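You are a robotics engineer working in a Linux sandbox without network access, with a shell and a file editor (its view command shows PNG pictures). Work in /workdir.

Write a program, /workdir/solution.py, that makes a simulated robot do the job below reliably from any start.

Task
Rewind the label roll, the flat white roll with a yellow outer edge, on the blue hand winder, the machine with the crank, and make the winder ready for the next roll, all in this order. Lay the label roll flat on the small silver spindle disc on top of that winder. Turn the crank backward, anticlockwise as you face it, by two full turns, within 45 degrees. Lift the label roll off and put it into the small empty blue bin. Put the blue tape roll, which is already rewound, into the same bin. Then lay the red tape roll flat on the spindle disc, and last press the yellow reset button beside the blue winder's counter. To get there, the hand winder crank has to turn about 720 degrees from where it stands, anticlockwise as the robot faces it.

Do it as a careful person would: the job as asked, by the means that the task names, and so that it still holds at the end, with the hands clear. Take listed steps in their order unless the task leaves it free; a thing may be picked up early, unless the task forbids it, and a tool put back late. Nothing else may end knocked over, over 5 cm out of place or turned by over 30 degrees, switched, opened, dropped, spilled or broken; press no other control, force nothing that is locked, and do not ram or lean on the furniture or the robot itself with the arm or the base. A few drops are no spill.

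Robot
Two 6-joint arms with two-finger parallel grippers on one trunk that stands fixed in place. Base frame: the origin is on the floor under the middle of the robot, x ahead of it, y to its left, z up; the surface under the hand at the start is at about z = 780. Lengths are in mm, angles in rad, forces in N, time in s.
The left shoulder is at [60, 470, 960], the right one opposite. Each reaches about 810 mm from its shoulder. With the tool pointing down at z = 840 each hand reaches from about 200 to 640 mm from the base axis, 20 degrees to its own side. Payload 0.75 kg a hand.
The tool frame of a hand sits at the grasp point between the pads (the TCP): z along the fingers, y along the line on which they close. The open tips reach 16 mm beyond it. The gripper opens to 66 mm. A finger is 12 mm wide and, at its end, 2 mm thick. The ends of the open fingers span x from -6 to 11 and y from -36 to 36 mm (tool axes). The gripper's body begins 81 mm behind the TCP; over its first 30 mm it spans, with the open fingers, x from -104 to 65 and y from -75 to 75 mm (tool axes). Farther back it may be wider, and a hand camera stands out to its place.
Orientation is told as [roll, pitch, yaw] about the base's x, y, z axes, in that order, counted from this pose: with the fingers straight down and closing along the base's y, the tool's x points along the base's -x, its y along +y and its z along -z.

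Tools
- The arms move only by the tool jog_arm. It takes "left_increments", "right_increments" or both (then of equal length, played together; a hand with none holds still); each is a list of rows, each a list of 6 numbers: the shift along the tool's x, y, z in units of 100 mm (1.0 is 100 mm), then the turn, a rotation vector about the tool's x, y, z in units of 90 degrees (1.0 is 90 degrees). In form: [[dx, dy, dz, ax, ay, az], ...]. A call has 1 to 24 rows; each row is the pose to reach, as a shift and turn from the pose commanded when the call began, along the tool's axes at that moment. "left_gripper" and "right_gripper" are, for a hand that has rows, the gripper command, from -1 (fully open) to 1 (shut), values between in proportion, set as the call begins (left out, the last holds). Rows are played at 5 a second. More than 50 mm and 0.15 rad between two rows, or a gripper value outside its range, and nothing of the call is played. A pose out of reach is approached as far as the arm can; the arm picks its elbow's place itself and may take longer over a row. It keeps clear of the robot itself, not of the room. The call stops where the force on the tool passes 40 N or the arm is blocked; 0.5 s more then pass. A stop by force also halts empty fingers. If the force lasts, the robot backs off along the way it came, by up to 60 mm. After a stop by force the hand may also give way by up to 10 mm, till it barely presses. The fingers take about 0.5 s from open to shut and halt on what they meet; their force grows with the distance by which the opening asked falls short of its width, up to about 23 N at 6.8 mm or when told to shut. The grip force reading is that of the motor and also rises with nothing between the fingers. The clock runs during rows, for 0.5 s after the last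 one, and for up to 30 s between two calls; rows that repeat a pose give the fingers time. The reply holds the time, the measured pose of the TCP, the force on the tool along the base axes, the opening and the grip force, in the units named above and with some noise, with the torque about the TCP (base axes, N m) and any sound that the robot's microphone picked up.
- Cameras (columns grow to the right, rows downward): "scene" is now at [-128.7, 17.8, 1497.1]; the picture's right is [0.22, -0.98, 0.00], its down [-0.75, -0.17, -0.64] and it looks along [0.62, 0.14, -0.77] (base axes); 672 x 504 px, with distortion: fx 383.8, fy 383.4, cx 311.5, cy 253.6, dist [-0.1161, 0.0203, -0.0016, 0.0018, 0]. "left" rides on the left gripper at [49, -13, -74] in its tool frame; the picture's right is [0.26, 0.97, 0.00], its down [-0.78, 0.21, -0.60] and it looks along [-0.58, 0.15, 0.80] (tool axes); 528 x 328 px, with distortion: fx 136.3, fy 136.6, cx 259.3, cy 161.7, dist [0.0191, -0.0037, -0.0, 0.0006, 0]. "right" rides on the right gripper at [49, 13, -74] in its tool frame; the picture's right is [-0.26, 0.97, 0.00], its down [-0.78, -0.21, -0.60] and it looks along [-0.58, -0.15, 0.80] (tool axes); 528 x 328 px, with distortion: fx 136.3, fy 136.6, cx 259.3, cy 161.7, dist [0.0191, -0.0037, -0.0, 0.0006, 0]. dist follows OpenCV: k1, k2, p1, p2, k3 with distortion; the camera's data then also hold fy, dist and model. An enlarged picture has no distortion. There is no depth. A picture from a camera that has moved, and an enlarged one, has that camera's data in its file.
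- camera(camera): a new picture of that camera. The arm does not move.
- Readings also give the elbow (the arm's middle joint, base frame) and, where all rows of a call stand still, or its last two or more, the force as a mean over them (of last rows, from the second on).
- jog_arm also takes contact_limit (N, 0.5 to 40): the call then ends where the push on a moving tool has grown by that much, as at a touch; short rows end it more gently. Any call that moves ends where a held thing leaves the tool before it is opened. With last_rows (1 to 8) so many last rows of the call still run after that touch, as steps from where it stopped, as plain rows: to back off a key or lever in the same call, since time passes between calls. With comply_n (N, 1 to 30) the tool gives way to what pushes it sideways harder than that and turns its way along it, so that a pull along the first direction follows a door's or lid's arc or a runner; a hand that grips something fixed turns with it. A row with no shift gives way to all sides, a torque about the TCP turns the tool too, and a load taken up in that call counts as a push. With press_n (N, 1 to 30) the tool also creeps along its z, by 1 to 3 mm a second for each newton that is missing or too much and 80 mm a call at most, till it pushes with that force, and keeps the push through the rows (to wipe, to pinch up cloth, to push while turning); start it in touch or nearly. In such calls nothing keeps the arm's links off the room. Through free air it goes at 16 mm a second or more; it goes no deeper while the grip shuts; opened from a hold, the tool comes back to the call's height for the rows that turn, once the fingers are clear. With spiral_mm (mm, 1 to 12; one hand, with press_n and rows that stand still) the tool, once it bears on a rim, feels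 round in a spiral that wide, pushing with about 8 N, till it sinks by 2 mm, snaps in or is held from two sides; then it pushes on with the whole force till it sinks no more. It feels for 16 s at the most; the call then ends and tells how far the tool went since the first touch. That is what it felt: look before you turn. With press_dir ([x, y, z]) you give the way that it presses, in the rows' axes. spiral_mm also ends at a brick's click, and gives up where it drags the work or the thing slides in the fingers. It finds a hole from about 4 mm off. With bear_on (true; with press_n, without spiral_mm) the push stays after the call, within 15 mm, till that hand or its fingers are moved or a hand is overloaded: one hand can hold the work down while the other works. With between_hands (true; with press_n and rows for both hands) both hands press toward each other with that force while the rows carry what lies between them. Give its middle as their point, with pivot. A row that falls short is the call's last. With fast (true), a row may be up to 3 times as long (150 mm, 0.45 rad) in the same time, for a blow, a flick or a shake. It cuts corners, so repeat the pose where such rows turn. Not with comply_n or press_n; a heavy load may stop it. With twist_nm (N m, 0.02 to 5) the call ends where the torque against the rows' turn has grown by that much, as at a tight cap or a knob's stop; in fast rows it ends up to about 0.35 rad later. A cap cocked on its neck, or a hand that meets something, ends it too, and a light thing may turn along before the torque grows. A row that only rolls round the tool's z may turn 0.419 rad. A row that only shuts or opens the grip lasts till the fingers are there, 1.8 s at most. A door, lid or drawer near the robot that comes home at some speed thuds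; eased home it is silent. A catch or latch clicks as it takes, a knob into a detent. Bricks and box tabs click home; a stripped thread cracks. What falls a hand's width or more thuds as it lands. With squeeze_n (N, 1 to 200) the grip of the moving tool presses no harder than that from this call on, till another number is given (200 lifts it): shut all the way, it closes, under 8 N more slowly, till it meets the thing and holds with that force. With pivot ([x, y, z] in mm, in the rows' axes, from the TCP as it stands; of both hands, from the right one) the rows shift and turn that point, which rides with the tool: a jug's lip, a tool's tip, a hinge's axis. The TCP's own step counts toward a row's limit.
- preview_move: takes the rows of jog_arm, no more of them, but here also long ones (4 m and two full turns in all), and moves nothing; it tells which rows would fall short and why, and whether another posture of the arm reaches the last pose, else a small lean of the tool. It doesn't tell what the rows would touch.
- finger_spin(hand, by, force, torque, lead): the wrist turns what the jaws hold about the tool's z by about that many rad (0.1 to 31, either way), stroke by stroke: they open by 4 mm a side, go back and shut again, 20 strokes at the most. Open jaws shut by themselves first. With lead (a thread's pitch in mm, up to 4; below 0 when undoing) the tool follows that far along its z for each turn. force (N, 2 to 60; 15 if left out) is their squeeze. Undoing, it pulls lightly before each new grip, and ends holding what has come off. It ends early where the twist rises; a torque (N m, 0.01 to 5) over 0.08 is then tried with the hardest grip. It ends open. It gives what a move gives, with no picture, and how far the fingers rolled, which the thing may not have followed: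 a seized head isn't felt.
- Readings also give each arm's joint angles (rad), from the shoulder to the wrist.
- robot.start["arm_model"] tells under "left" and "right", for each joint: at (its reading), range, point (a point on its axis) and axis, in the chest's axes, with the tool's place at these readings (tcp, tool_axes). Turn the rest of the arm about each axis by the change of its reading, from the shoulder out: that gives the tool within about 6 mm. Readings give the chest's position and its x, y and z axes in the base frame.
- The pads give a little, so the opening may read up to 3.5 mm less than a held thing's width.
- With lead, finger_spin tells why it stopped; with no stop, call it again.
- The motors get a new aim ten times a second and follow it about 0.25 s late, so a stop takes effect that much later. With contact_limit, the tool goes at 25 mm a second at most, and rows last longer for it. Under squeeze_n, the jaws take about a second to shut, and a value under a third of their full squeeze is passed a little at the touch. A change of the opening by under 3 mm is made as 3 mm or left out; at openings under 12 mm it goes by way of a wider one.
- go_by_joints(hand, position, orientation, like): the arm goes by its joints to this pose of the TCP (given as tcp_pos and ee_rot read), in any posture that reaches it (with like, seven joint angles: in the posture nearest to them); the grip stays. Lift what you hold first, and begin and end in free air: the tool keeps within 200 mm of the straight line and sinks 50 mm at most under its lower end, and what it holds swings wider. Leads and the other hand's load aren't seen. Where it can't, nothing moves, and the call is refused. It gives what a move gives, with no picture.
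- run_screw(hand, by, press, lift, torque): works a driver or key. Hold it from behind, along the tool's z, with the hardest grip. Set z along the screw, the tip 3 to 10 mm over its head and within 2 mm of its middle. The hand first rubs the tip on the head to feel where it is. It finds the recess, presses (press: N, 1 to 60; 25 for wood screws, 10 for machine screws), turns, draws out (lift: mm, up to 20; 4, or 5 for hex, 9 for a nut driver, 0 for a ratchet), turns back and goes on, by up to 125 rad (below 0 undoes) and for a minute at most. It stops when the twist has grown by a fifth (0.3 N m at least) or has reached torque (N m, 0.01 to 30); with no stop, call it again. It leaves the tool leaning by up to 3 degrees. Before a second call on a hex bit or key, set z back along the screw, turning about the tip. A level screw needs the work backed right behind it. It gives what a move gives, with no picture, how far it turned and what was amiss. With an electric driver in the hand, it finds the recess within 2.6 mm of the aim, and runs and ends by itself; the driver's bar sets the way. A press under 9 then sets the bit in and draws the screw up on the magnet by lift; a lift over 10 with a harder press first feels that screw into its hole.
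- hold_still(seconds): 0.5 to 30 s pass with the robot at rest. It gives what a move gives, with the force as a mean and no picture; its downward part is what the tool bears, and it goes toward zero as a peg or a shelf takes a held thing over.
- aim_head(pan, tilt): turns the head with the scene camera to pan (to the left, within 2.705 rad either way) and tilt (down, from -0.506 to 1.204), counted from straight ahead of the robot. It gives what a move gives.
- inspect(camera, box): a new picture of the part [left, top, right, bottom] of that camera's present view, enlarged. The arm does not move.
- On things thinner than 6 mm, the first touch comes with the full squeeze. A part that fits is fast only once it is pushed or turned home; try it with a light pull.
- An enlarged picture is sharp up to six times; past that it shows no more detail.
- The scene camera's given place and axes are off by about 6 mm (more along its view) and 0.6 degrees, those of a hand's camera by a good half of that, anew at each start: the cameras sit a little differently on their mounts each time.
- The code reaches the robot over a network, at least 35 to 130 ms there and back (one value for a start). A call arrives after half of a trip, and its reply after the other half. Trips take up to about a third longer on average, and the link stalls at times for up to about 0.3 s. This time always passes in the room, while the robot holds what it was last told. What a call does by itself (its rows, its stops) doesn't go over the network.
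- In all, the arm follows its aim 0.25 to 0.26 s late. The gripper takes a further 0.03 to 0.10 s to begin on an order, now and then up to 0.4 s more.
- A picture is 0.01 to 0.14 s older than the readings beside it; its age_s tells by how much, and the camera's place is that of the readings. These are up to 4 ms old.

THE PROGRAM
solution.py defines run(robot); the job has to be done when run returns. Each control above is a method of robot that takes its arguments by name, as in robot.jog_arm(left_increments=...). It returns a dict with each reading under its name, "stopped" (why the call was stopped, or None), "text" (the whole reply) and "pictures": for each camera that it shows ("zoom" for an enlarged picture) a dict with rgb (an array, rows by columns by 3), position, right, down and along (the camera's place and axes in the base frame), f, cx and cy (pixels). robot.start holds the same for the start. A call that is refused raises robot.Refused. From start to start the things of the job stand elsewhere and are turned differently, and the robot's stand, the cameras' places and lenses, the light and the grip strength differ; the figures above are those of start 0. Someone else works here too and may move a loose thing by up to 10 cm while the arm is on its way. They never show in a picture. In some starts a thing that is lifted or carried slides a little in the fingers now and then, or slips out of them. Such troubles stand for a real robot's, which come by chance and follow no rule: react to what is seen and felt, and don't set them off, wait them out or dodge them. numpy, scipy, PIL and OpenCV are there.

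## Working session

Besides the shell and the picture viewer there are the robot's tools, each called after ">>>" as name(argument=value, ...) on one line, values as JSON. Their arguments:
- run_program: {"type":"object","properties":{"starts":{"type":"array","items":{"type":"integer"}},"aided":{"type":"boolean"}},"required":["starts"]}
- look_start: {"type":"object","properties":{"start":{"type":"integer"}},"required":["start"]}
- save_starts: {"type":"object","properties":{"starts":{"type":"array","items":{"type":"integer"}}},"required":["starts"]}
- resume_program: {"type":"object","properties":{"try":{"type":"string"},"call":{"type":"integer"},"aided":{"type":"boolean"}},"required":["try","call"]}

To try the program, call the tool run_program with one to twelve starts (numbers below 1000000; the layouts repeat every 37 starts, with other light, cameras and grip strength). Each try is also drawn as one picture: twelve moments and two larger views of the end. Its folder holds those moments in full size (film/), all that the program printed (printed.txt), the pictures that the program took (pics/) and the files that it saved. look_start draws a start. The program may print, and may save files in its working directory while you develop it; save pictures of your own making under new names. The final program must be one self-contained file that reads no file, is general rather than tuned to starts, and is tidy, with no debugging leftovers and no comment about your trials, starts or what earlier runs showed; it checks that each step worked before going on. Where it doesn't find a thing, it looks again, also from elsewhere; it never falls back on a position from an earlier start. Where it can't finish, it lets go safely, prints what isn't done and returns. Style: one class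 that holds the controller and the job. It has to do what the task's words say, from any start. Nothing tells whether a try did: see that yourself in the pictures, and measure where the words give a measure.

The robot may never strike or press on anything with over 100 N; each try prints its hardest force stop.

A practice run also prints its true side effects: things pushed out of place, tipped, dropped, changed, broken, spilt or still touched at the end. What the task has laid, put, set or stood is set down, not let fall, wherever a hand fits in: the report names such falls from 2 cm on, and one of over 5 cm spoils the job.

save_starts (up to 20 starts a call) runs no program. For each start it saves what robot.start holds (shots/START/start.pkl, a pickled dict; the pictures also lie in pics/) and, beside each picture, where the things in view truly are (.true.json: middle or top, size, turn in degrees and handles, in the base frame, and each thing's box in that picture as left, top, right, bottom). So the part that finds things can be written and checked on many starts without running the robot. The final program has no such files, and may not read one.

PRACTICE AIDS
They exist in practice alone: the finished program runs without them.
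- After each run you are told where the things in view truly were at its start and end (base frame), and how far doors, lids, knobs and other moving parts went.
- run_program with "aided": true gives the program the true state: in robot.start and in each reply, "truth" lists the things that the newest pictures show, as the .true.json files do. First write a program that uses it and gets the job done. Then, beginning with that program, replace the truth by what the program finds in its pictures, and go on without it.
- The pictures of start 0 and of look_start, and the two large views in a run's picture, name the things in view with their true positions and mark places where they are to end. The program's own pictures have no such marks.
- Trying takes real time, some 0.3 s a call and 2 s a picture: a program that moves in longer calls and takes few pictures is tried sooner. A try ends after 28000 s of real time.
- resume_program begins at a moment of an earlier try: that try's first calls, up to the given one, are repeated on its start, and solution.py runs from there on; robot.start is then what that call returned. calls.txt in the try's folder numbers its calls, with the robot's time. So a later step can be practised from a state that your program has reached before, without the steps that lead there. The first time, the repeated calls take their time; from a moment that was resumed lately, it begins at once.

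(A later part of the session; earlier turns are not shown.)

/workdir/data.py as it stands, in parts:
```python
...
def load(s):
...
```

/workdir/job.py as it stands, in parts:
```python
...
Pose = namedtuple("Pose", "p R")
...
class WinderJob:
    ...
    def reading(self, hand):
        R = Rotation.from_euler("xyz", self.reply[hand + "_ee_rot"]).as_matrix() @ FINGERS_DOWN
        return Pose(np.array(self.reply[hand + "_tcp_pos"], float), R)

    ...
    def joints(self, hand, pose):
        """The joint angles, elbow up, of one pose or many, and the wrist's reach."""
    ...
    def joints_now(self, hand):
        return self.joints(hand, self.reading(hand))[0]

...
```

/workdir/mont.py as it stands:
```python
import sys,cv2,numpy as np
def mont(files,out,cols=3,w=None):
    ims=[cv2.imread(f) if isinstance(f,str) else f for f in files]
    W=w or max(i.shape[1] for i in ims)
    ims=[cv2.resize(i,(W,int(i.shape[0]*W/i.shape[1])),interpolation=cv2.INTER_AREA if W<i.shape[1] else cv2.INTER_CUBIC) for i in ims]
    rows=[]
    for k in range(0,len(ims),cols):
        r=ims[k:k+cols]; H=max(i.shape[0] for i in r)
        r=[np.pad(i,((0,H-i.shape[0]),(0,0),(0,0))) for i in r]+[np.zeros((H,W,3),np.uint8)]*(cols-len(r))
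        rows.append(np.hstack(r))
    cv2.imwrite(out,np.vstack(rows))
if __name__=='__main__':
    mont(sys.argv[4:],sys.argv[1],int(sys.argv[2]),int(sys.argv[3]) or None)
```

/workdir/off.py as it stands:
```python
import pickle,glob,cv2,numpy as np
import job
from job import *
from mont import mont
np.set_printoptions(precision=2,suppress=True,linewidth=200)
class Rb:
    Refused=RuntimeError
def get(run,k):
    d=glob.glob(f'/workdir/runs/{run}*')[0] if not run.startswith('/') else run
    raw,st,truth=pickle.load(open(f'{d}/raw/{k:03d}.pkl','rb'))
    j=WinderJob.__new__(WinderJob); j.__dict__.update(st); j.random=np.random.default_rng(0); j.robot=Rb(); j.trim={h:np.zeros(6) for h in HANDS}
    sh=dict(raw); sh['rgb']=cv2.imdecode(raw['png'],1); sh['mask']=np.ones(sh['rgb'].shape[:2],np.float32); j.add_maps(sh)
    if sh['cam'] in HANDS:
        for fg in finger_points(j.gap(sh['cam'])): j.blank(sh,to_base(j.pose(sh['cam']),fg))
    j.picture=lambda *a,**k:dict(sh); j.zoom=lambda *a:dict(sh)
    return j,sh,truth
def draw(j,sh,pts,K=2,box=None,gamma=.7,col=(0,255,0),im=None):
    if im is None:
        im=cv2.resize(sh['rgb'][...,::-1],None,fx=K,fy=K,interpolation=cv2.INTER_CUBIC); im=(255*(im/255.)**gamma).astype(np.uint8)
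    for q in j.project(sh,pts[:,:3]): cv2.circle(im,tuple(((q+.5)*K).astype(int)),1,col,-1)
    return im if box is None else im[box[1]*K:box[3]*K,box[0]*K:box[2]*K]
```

```bash
cd /workdir; sed -n 150,185p runs/011_start9/calls.txt | cut -c1-330; grep -n "" runs/011_start9/log.txt | sed -n 175,215p | cut -c1-200
```

```text
150 253.1 s jog_arm
151 253.1 s camera
152 258.8 s jog_arm
153 258.9 s camera
154 261.0 s jog_arm
155 261.7 s jog_arm
156 262.5 s jog_arm
157 263.3 s jog_arm
158 263.4 s camera
159 264.9 s jog_arm
160 265.7 s jog_arm
161 266.6 s jog_arm
162 267.4 s jog_arm
163 268.9 s jog_arm
164 269.9 s jog_arm
165 270.6 s jog_arm
166 271.4 s jog_arm
167 272.1 s jog_arm
168 273.1 s jog_arm
169 274.1 s jog_arm
170 275.0 s jog_arm
171 276.0 s jog_arm
172 277.1 s jog_arm
173 278.1 s jog_arm
174 279.0 s jog_arm
175 280.2 s jog_arm
176 281.3 s jog_arm
177 282.3 s jog_arm
178 283.2 s jog_arm
179 284.6 s jog_arm
180 285.7 s jog_arm
181 291.6 s jog_arm
182 292.7 s jog_arm
183 293.5 s go_by_joints
184 293.6 s inspect
185 298.2 s inspect
175:c180 t286  bring label roll bin
176:c182 t293   travel l [320 500 1000] err [5.1 6.5 13.7] tilt 15 q [-0.00 -0.46 2.20 0.15 1.22 -0.03] r328 trim [-6 18 -5 -11 6 2]
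177:c184 t294   find_bin #33 [401 -95 780][-0 -0 166] ['[0.69 0.80]', '[0.49 0.99]', '[0.48 0.99]']
178:c184 t294   find_roll #33 label roll [402 -76 798][-0 -0 0] ['[0.85 0.70]', '[0.51 0.13]', '[0.20 0.25]']
179:c184 t294   find_roll #33 blue tape roll [580 -75 789][0 0 -0] ['[0.64 0.50]', '[0.64 0.50]', '[0.86 0.17]']
180:c184 t294   find_roll #33 red tape roll [676 -195 789][1 1 0] ['[0.86 0.90]', '[0.84 0.90]', '[0.25 0.79]']
181:c184 t294  bring blue tape roll bin
182:c185 t294   find_bin #34 [401 -95 780][-0 -0 166] ['[0.70 0.80]', '[0.50 0.97]', '[0.50 0.97]']
183:c185 t294   find_roll #34 label roll [402 -76 798][-0 -1 0] ['[0.84 0.69]', '[0.84 0.69]', '[0.52 0.16]']
184:c185 t294   find_roll #34 blue tape roll [580 -75 789][0 0 -0] ['[0.65 0.50]', '[0.65 0.50]', '[0.85 0.17]']
185:c185 t294   find_roll #34 red tape roll [676 -195 789][1 1 0] ['[0.85 0.90]', '[0.84 0.90]', '[0.26 0.85]']
186:c185 t294   destinations #34 bin[447 -124]0+34/0 bench[417 63]13+0/1 bench[457 33]15+0/3 bench[605 -60]17+228/1 bench[566 1]36+1/6 bench[655 -60]34+1640/2 bench[584 -109]13+919/1 bench[418 113]23+
187:c185 t294   pick blue tape roll
188:c186 t304    gap r 36 -> 36.0
189:c187 t309    travel r [599 -98 863] err [-1.3 1.2 -2.5] tilt 30 q [0.59 0.84 1.01 0.09 0.78 -0.16] r557 trim [-2 -2 -1 3 1 -3]
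190:c188 t309    find_roll #35 blue tape roll [584 -67 795][3 -0 40] ['[0.77 0.71]', '[0.77 0.70]', '[0.86 0.17]']
191:c188 t309    corr r [-5.2 -5.4 -4.1] [-2.5 -0.6 0.0] shift [-2.7 -1.9 -4.4] tw [2.0 1.2 -1.1]
192:c189 t311    move r [599 -98 831] err [1.2 0.1 -0.7] 0.2d n 1 F [-21 -13 3]
193:c192 t313    move r [599 -98 831] err [-1.3 0.7 -1.8] 0.5d n 3 F [13 8 -6]
194:c193 t313    find_roll #36 blue tape roll [580 -76 790][2 -2 -0] ['[0.76 0.73]', '[0.75 0.74]', '[0.14 0.11]']
195:c193 t313    corr r [1.3 1.6 -1.2] [-1.1 2.1 0.0] shift [-1.5 -0.3 -5.6] tw [1.6 3.5 -0.8]
196:c194 t315    move r [599 -98 831] err [0.4 0.7 0.5] 0.4d n 1 F [24 14 -6]
197:c196 t317    move r [599 -98 803] err [0.0 0.1 1.3] 0.3d n 2 F [1 1 3]
198:c197 t318    gap r 0 -> 13.5
199:c198 t319    move r [599 -98 853] err [-1.6 -1.9 -5.9] 0.8d n 1 F [-1 -1 -9]
200:c199 t319    load #37 [0.76 0.66] d [-1.2 2.4 0.8] [-0.7 -2.3 0.0] grip [1.7 -32.3 13.1] gap 13.4
201:c199 t319   put 
202:c200 t321    travel r [586 -193 853] err [0.1 0.0 1.5] tilt 28 q [0.43 0.64 1.40 0.31 0.60 -0.47] r500 trim [-1 -9 -5 -2 6 0]
203:c201 t321    load #38 [0.79 0.53] d [-0.5 0.6 -0.8] [1.0 -1.9 -0.0] grip [2.6 -32.6 14.4] gap 12.7
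204:c203 t323    move r [586 -192 822] err [-0.4 0.9 1.6] 0.6d n 2 F [5 1 5]
205:c204 t324    move r [586 -192 822] err [-0.9 -0.8 1.1] 0.4d n 1 F [-18 -9 1]
206:c205 t325    move r [586 -192 818] err [0.9 -0.2 1.4] 0.3d n 1 F [5 2 5]
207:c206 t326    move r [586 -192 814] err [0.7 0.1 -0.2] 0.2d n 1 F [4 2 5]
208:c207 t326    move r [586 -192 810] err [0.6 -0.2 0.6] 0.2d n 1 F [3 2 5]
209:c208 t327    move r [586 -192 806] err [-0.0 -0.2 -1.2] 0.3d n 1 F [-4 -2 4]
210:c209 t328    move r [586 -192 802] err [0.9 0.3 1.0] 0.3d n 1 F [5 2 6]
211:c210 t329    move r [586 -192 798] err [1.7 0.6 4.9] 0.4d n 1 F [-0 -0 10]
212:c211 t329    move r [586 -192 794] err [2.4 1.1 8.8] 0.8d n 1 F [-4 -3 13]
213:c212 t330    push #38 got 19.2 of 43
214:c213 t331    gap r 26 -> 26.4
215:c214 t332    move r [589 -192 822] err [0.5 0.0 -3.1] 0.5d n 1 F [-1 -0 -9]
```

```bash
cd /workdir; cat > t6.py <<'E'
from off import *
np.set_printoptions(precision=3)
for k in (31,32):
    j,sh,tr=get('011_start9',k)
    print(j.reply['left_joint angles'],j.joints_now('left'),j.joints('left',j.reading('left'))[1])
    print('aim',j.joints('left',j.aim['left']))
    print(j.reply['left_elbow'],j.reply['left_tcp_pos'])
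import pickle
s=pickle.load(open('shots/9/start.pkl','rb'))
print(s['arm_model']['left']['range'])
print(s.keys())
E
python3 t6.py; cat runs/011_start9/printed.txt | head -20
```

```text
[1.141, 1.009, 0.0, 0.681, -0.541, 0.803, 0.677] [-1.141  1.006  0.683  0.54   0.801 -0.676] 588.1513167108985
aim (array([-1.14 ,  1.015,  0.63 ,  0.542,  0.811, -0.67 ]), np.float64(591.7790322079568))
[179.0, 210.0, 1069.8] [421.7, -141.9, 895.9]
[1.159, 1.187, 0.0, 0.298, -0.433, 1.082, 0.487] [-1.16   1.187  0.296  0.433  1.085 -0.489] 605.1612955966461
aim (array([-1.164,  1.14 ,  0.294,  0.44 ,  1.077, -0.49 ]), np.float64(605.1974655035804))
[180.0, 195.2, 1017.0] [410.1, -148.0, 891.2]
[[-3.05433, 3.05433], [-1.81514, 1.22173], [0.0, 0.0], [0.03491, 3.10669], [-3.05433, 3.05433], [-1.8326, 2.19911], [-3.05433, 3.05433]]
dict_keys(['stopped', 'text', 't', 'left_tcp_pos', 'left_ee_rot', 'left_ft_force', 'left_torque', 'left_opening', 'left_gripper_force', 'left_joint angles', 'left_elbow', 'right_tcp_pos', 'right_ee_rot', 'right_ft_force', 'right_torque', 'right_opening', 'right_gripper_force', 'right_joint angles', 'right_elbow', 'chest position', 'chest axes', 'head pan, tilt', 'pictures', 'arm_model'])
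Trying again: the blue tape roll is not in sight
Trying again: the blue tape roll is not in sight
Trying again: the blue tape roll is not in sight
Trying again: the blue tape roll is not in sight
Trying again: the blue tape roll is not in sight
Trying again: the blue tape roll is not in sight
Trying again: the blue tape roll is not in sight
Trying again: the blue tape roll is not in sight
Trying again: the blue tape roll is not in sight
Stopped: the blue tape roll is not in sight. Not done: put the blue tape roll into the bin; lay the red tape roll on the disc; press the reset button.
```

```bash
cd /workdir; for s in 1 3 14; do echo == $s; n=$(grep -n "press_reset" runs/011_start$s/log.txt | head -1 | cut -d: -f1); sed -n "$((n+6)),$((n+26))p" runs/011_start$s/log.txt | cut -c1-170; grep "push" runs/011_start$s/log.txt | tail -10 | awk '{printf "%s ", $6}'; echo; done
```

```text
== 1
c304 t476   travel l [490 173 901] err [-1.0 -1.0 -1.1] tilt 55 q [-0.91 0.54 1.66 1.16 0.97 -2.01] r451 trim [0 1 -1 3 4 0]
c305 t476   sight_well #60 [0.83 0.84 0.83]
c305 t476   corr l [-12.4 -5.6 -14.2] [-2.4 -2.5 -2.8] shift [-9.5 1.9 -7.0] tw [3.2 -2.7 1.3]
c306 t479   move l [525 173 871] err [0.8 -0.7 -1.8] 0.2d n 1 F [-12 14 2]
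c307 t479   sight_well #61 [0.81 0.81 0.81]
c307 t479   corr l [2.8 -0.5 3.4] [0.1 0.0 0.2] shift [-6.6 1.4 -3.6] tw [3.1 -2.7 1.3]
c308 t481   gap l 0 -> 0.0
c309 t482   move l [542 173 871] err [0.8 0.0 0.2] 0.3d n 1 F [-13 11 3]
c310 t482   move l [546 173 871] err [-0.6 0.2 -1.1] 0.3d n 1 F [-14 12 3]
c311 t483   move l [550 173 871] err [-1.3 0.1 -1.4] 0.4d n 1 F [-16 14 4]
c312 t484   move l [554 173 871] err [-3.0 -0.1 -1.6] 0.4d n 1 F [-18 15 3]
c313 t485   move l [558 173 871] err [-5.7 -0.3 -1.7] 0.6d n 1 F [-26 18 5]
c315 t487   push #61 got 8.0 of 20
c316 t488   move l [500 173 871] err [3.6 -3.0 9.7] 1.7d n 1 F [12 -14 -7]
c316 t488  press_reset 
c317 t493   travel l [320 500 1000] err [4.4 0.2 6.0] tilt 15 q [0.08 -0.44 2.19 0.04 1.13 -0.05] r329 trim [-11 16 2 8 12 -15]
c319 t494   find_bin #62 [374 -46 780][0 0 72] ['[0.69 0.98]', '[0.50 1.00]', '[0.50 1.00]']
c319 t494   find_roll #62 label roll [351 -90 798][1 1 -0] ['[0.82 0.29]', '[0.79 0.29]', '[0.25 0.26]']
c319 t494   find_roll #62 blue tape roll [400 -15 794][1 -0 -0] ['[0.81 0.71]', '[0.80 0.71]', '[0.78 0.17]']
c319 t494   find_roll #62 red tape roll [695 405 953][1 0 -0] ['[0.78 0.99]', '[0.77 0.98]', '[0.22 0.85]']
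c320 t500   gap l 66 -> 66.0
8.0 8.0 9.2 8.3 8.4 8.1 8.6 7.8 8.1 7.9 
== 3
c309 t502   travel l [491 101 901] err [-2.1 0.9 -1.0] tilt 55 q [-1.00 0.63 1.49 1.17 1.07 -1.94] r484 trim [1 3 -5 2 2 1]
c310 t502   sight_well #59 [0.82 0.82 0.82]
c310 t502   corr l [-4.5 3.9 -1.2] [0.2 -5.9 -0.8] shift [4.2 -9.2 -0.9] tw [-0.2 -3.3 -1.9]
c311 t505   move l [526 100 871] err [0.0 -1.2 -1.7] 0.4d n 1 F [-12 14 3]
c312 t505   sight_well #60 [0.81 0.80 0.80]
c312 t505   corr l [0.4 -0.5 -0.4] [0.1 -0.6 0.3] shift [4.5 -9.7 -1.3] tw [-0.3 -3.9 -2.1]
c313 t507   gap l 0 -> 0.0
c314 t508   move l [543 100 871] err [0.6 -0.6 -1.4] 0.3d n 1 F [-13 14 4]
c315 t509   move l [547 100 871] err [0.3 0.0 -0.4] 0.4d n 1 F [-9 11 2]
c316 t510   move l [551 100 871] err [-0.3 -0.2 -0.3] 0.3d n 1 F [-16 14 4]
c317 t511   move l [555 100 871] err [-0.8 -0.9 -0.8] 0.2d n 1 F [-17 17 3]
c318 t512   move l [559 100 871] err [-4.2 -2.5 -1.5] 0.4d n 1 F [-23 22 5]
c320 t514   push #60 got 9.5 of 20
c321 t515   move l [501 101 871] err [5.3 -1.0 11.0] 1.7d n 1 F [12 -16 -4]
c321 t515  press_reset 
c322 t520   travel l [320 500 1000] err [5.1 0.7 3.3] tilt 15 q [0.20 -0.45 2.21 -0.06 1.15 0.17] r323 trim [-19 15 -2 16 15 -28]
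c324 t521   find_bin #61 [389 -110 780][-0 0 -87] ['[0.76 0.87]', '[0.53 0.83]', '[0.53 0.82]']
c324 t521   find_roll #61 label roll [386 -61 798][1 -1 -0] ['[0.86 0.29]', '[0.85 0.29]', '[0.44 0.17]']
c324 t521   find_roll #61 blue tape roll None ['[0.70 0.20]', '[0.71 0.19]', '[0.76 0.17]']
c324 t521   find_roll #61 red tape roll [696 331 953][-0 -0 0] ['[0.75 0.97]', '[0.75 0.97]', '[0.26 0.86]']
c325 t526   gap l 66 -> 65.9
9.5 18.2 8.9 8.6 8.5 9.2 9.2 9.2 9.3 9.9 
== 14
c309 t493   travel l [492 156 901] err [-1.2 0.6 -0.1] tilt 55 q [-0.92 0.57 1.59 1.11 1.01 -1.92] r466 trim [0 1 -1 3 -0 -1]
c310 t493   sight_well #59 [0.82 0.84 0.84]
c310 t493   corr l [-7.2 -12.1 -12.5] [-1.5 -0.8 -1.3] shift [-5.5 -11.3 -7.3] tw [0.8 -2.1 -0.9]
c311 t495   move l [527 157 871] err [-0.3 0.3 -2.3] 0.4d n 1 F [-12 12 3]
c312 t495   sight_well #60 [0.83 0.82 0.81]
c312 t495   corr l [0.7 1.1 2.0] [0.0 -0.2 -0.1] shift [-4.9 -10.2 -5.3] tw [0.9 -2.3 -1.0]
c313 t498   gap l 0 -> 0.0
c314 t499   move l [544 158 871] err [-0.0 -0.1 -1.0] 0.4d n 1 F [-12 13 2]
c315 t500   move l [548 158 871] err [-0.2 -0.3 -0.5] 0.3d n 1 F [-15 13 4]
c316 t500   move l [552 158 871] err [0.1 -1.2 -0.7] 0.5d n 1 F [-17 13 2]
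c317 t501   move l [556 158 871] err [-2.4 -1.1 -0.8] 0.3d n 1 F [-24 19 5]
c319 t503   push #60 got 7.6 of 20
c320 t505   move l [502 157 871] err [4.4 -2.3 11.8] 1.6d n 1 F [13 -13 -6]
c320 t505  press_reset 
c321 t509   travel l [320 500 1000] err [2.9 0.8 5.1] tilt 15 q [0.17 -0.45 2.19 -0.03 1.14 0.10] r328 trim [-14 16 2 10 13 -21]
c323 t510   find_bin #61 [374 -96 780][-0 -0 4] ['[0.70 1.00]', '[0.67 0.83]', '[0.67 0.83]']
c323 t510   find_roll #61 label roll [327 -109 799][-1 -0 -0] ['[0.82 0.31]', '[0.82 0.31]', '[0.44 0.23]']
c323 t510   find_roll #61 blue tape roll [414 -110 795][-1 -2 0] ['[0.69 0.52]', '[0.69 0.51]', '[0.83 0.17]']
c323 t510   find_roll #61 red tape roll [691 388 953][-0 -0 0] ['[0.82 0.98]', '[0.82 0.98]', '[0.30 0.73]']
c324 t515   gap l 66 -> 66.1
c325 t519   travel l [492 156 901] err [-1.5 2.5 -3.4] tilt 55 q [-0.89 0.55 1.58 1.08 1.03 -1.87] r467 trim [-2 2 -8 1 6 4]
7.6 8.3 8.8 8.2 8.2 8.3 8.7 8.6 8.8 8.1 
```

```bash
cd /workdir; grep -n "find_roll.*blue.*None" runs/011_start9/log.txt | head -2 | cut -c1-200; cat > t6.py <<'E'
from off import *
ims=[]
for run,k in (('011_start9',39),('011_start9',35-1),('011_start3',61),('011_start14',61)):
    j,sh,tr=get(run,k)
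    ims.append(sh['rgb'][...,::-1])
cv2.imwrite('v/a.png',np.vstack([np.hstack(ims[:2]),np.hstack(ims[2:])]))
print([t for t in tr if 'roll' in t['name']][:1])
E
python3 t6.py
```

```text
221:c218 t338   find_roll #39 blue tape roll None ['[0.86 0.17]', '[0.66 0.19]', '[0.62 0.18]']
228:c219 t338   find_roll #40 blue tape roll None ['[0.85 0.17]', '[0.66 0.19]', '[0.19 0.51]']
[{'name': 'tag roll', 'centre': [326.0, -101.0, 797.0], 'size': [96.0, 91.0, 26.0], 'yaw': -45.0, 'tilt': 0, 'foot_top_z': [784.0, 810.0]}]
```

View /workdir/v/a.png

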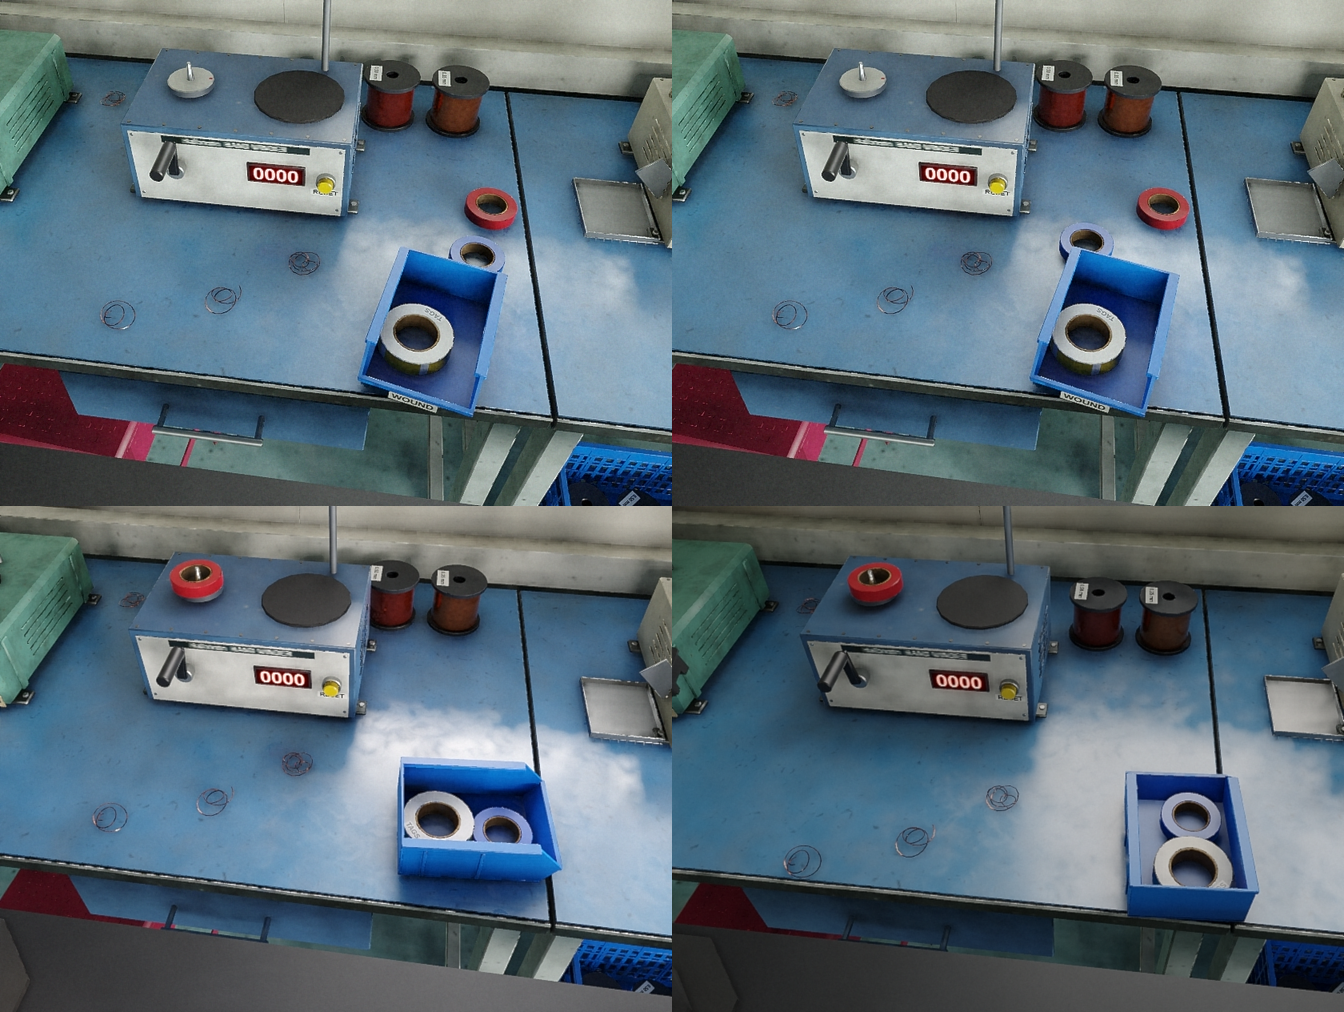

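```bash
cd /workdir; cat data.py; cat t1.py | head -40; cat > t6.py <<'E'
from off import *
from data import load
out=[]
for s in range(37):
    st,tr=load(s); sh=dict(st['pictures']['scene']); sh['frame']=Pose(np.array(sh['position']),np.stack([sh['right'],sh['down'],sh['along']],1))
    rgb=cv2.GaussianBlur(sh['rgb'].astype(np.float32)/255,(0,0),.8)+.02
    row=[]
    for t in tr.values() if isinstance(tr,dict) else tr:
        if 'roll' in t['name'] and 'red' not in t['name'] and 'centre' in t:
            x0,y0,x1,y1=[int(v) for v in t['box']]
            p=rgb[y0:y1,x0:x1].reshape(-1,3); 
            v=(p[:,2]-p[:,:2].max(1))/p[:,2]; w=(p[:,2]-p[:,1])/p[:,2]; bright=p.mean(1)>np.percentile(p.mean(1),50)
            row.append((t['name'][:6],np.round(np.percentile(v[bright],[25,50,75]),2)))
    print(s,*row)
E
python3 t6.py 2>&1 | sed 's/array//g; s/dtype=float32//g' | cut -c1-150
```

```text
import json,pickle,numpy as np
def load(s):
    d=pickle.load(open(f'/workdir/shots/{s%37}/start.pkl','rb')); T={}
    for c in ['scene','left','right']:
        for t in json.load(open(f'/workdir/shots/{s%37}/pics/000_{c}.true.json'))['things']: T[(t['name'],tuple(t.get('centre',t.get('top'))))]=t
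    out={'wires':[]}; tapes=[]
    for (n,c),t in T.items():
        if n=='tag roll': out['label']=np.array(c)
        if n=='tape roll': tapes.append(np.array(c))
        if n=='wound bin': out['bin']=np.array(c); out['binyaw']=t['yaw']
        if n=='hand winder crank': out['pivot']=np.array(t['pivot'])
        if n=='wire offcut': out['wires'].append(np.array(c))
    tapes.sort(key=lambda c:c[0]); out['blue'],out['red']=tapes
    return d,out
import sys,time,numpy as np,cv2
from job import *
from data import load
np.set_printoptions(precision=2,suppress=True,linewidth=200)
class Fake:
    Refused=Exception
    def __init__(s,d): s.start=d
    def camera(s,camera): return {'pictures':s.start['pictures']}
    def inspect(s,camera,box): return {'pictures':{'zoom':s.start['pictures']['scene']}}
if __name__=='__main__':
  for s in map(int,sys.argv[1:]) if sys.argv[1:] else range(37):
    d,T=load(s); j=WinderJob(Fake(d)); t=time.time(); j.overview=sh=j.picture('scene')
    j.winder=j.find_winder()
    if j.winder is None: print(s,'no winder'); j.winder=Pose(T['pivot']-[0,0,85.],np.eye(3))
    e=j.winder.p-T['pivot']; t1=time.time()
    j.bin=j.find_bin(sh); t2=time.time()
    o=f"{s} W{e[:2].round()} {turn_of(j.winder.R)[2]/DEG:.1f} "
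    o+='no bin ' if j.bin is None else f"B{(j.bin.p-T['bin'])[:2].round()} {(turn_of(j.bin.R)[2]/DEG-T['binyaw']+270)%360-180:.0f} "
    for n in ROLLS:
        p,sc=j.find_roll(sh,n); o+=f"{n[0]}{(p.p-T[n.split()[0]])[:2].round()}{sc} "
    print(o,f'{t1-t:.1f} {t2-t1:.1f} {time.time()-t2:.1f}',flush=True)
Traceback (most recent call last):
  File "/workdir/t6.py", line 9, in <module>
    if 'roll' in t['name'] and 'red' not in t['name'] and 'centre' in t:
                 ~^^^^^^^^
TypeError: list indices must be integers or slices, not str
```

```bash
cd /workdir; for s in 1 3 9 14; do awk -v s=$s '/bring .* bin/{b=1} /bring .* disc|wind |press_reset/{b=0} b&&/sight_well/{printf "%s:%s%s%s%s ", s,$4,$5,$6,$7}' runs/011_start$s/log.txt; echo; done; awk '/bring .* bin/{b=1} /bring .* disc|wind |press_reset/{b=0} b&&/sight_well/{printf "0:%s%s%s%s ", $4,$5,$6,$7}' runs/010_start0/log.txt
```

```text
1:#31[0.530.540.51] 1:#32[0.580.580.57] 1:#38[0.480.470.46] 1:#39[0.480.480.48] 
3:#36[0.700.710.50] 3:#37[0.710.740.76] 3:#43[0.760.770.76] 3:#44[0.740.740.75] 
9:#31[0.530.530.46] 9:#32[0.600.600.59] 
14:#31[0.710.680.70] 14:#32[0.590.600.60] 14:#43[0.720.720.67] 14:#44[0.660.660.66] 
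```

```bash
cd /workdir; python3 - <<'E'
import cv2,numpy as np
L=[('1',31),('1',38),('3',36),('3',43),('14',31),('14',43)]
ims=[cv2.resize(cv2.imread(f'runs/011_start{s}/ov/{k:03d}.jpg'),None,fx=.66,fy=.66,interpolation=cv2.INTER_AREA) for s,k in L]
ims=[(255*(i/255.)**.7).astype(np.uint8) for i in ims]
cv2.imwrite('v/a.png',np.vstack([np.hstack(ims[i:i+2]) for i in (0,2,4)]))
E
```

```text
(no output)
```

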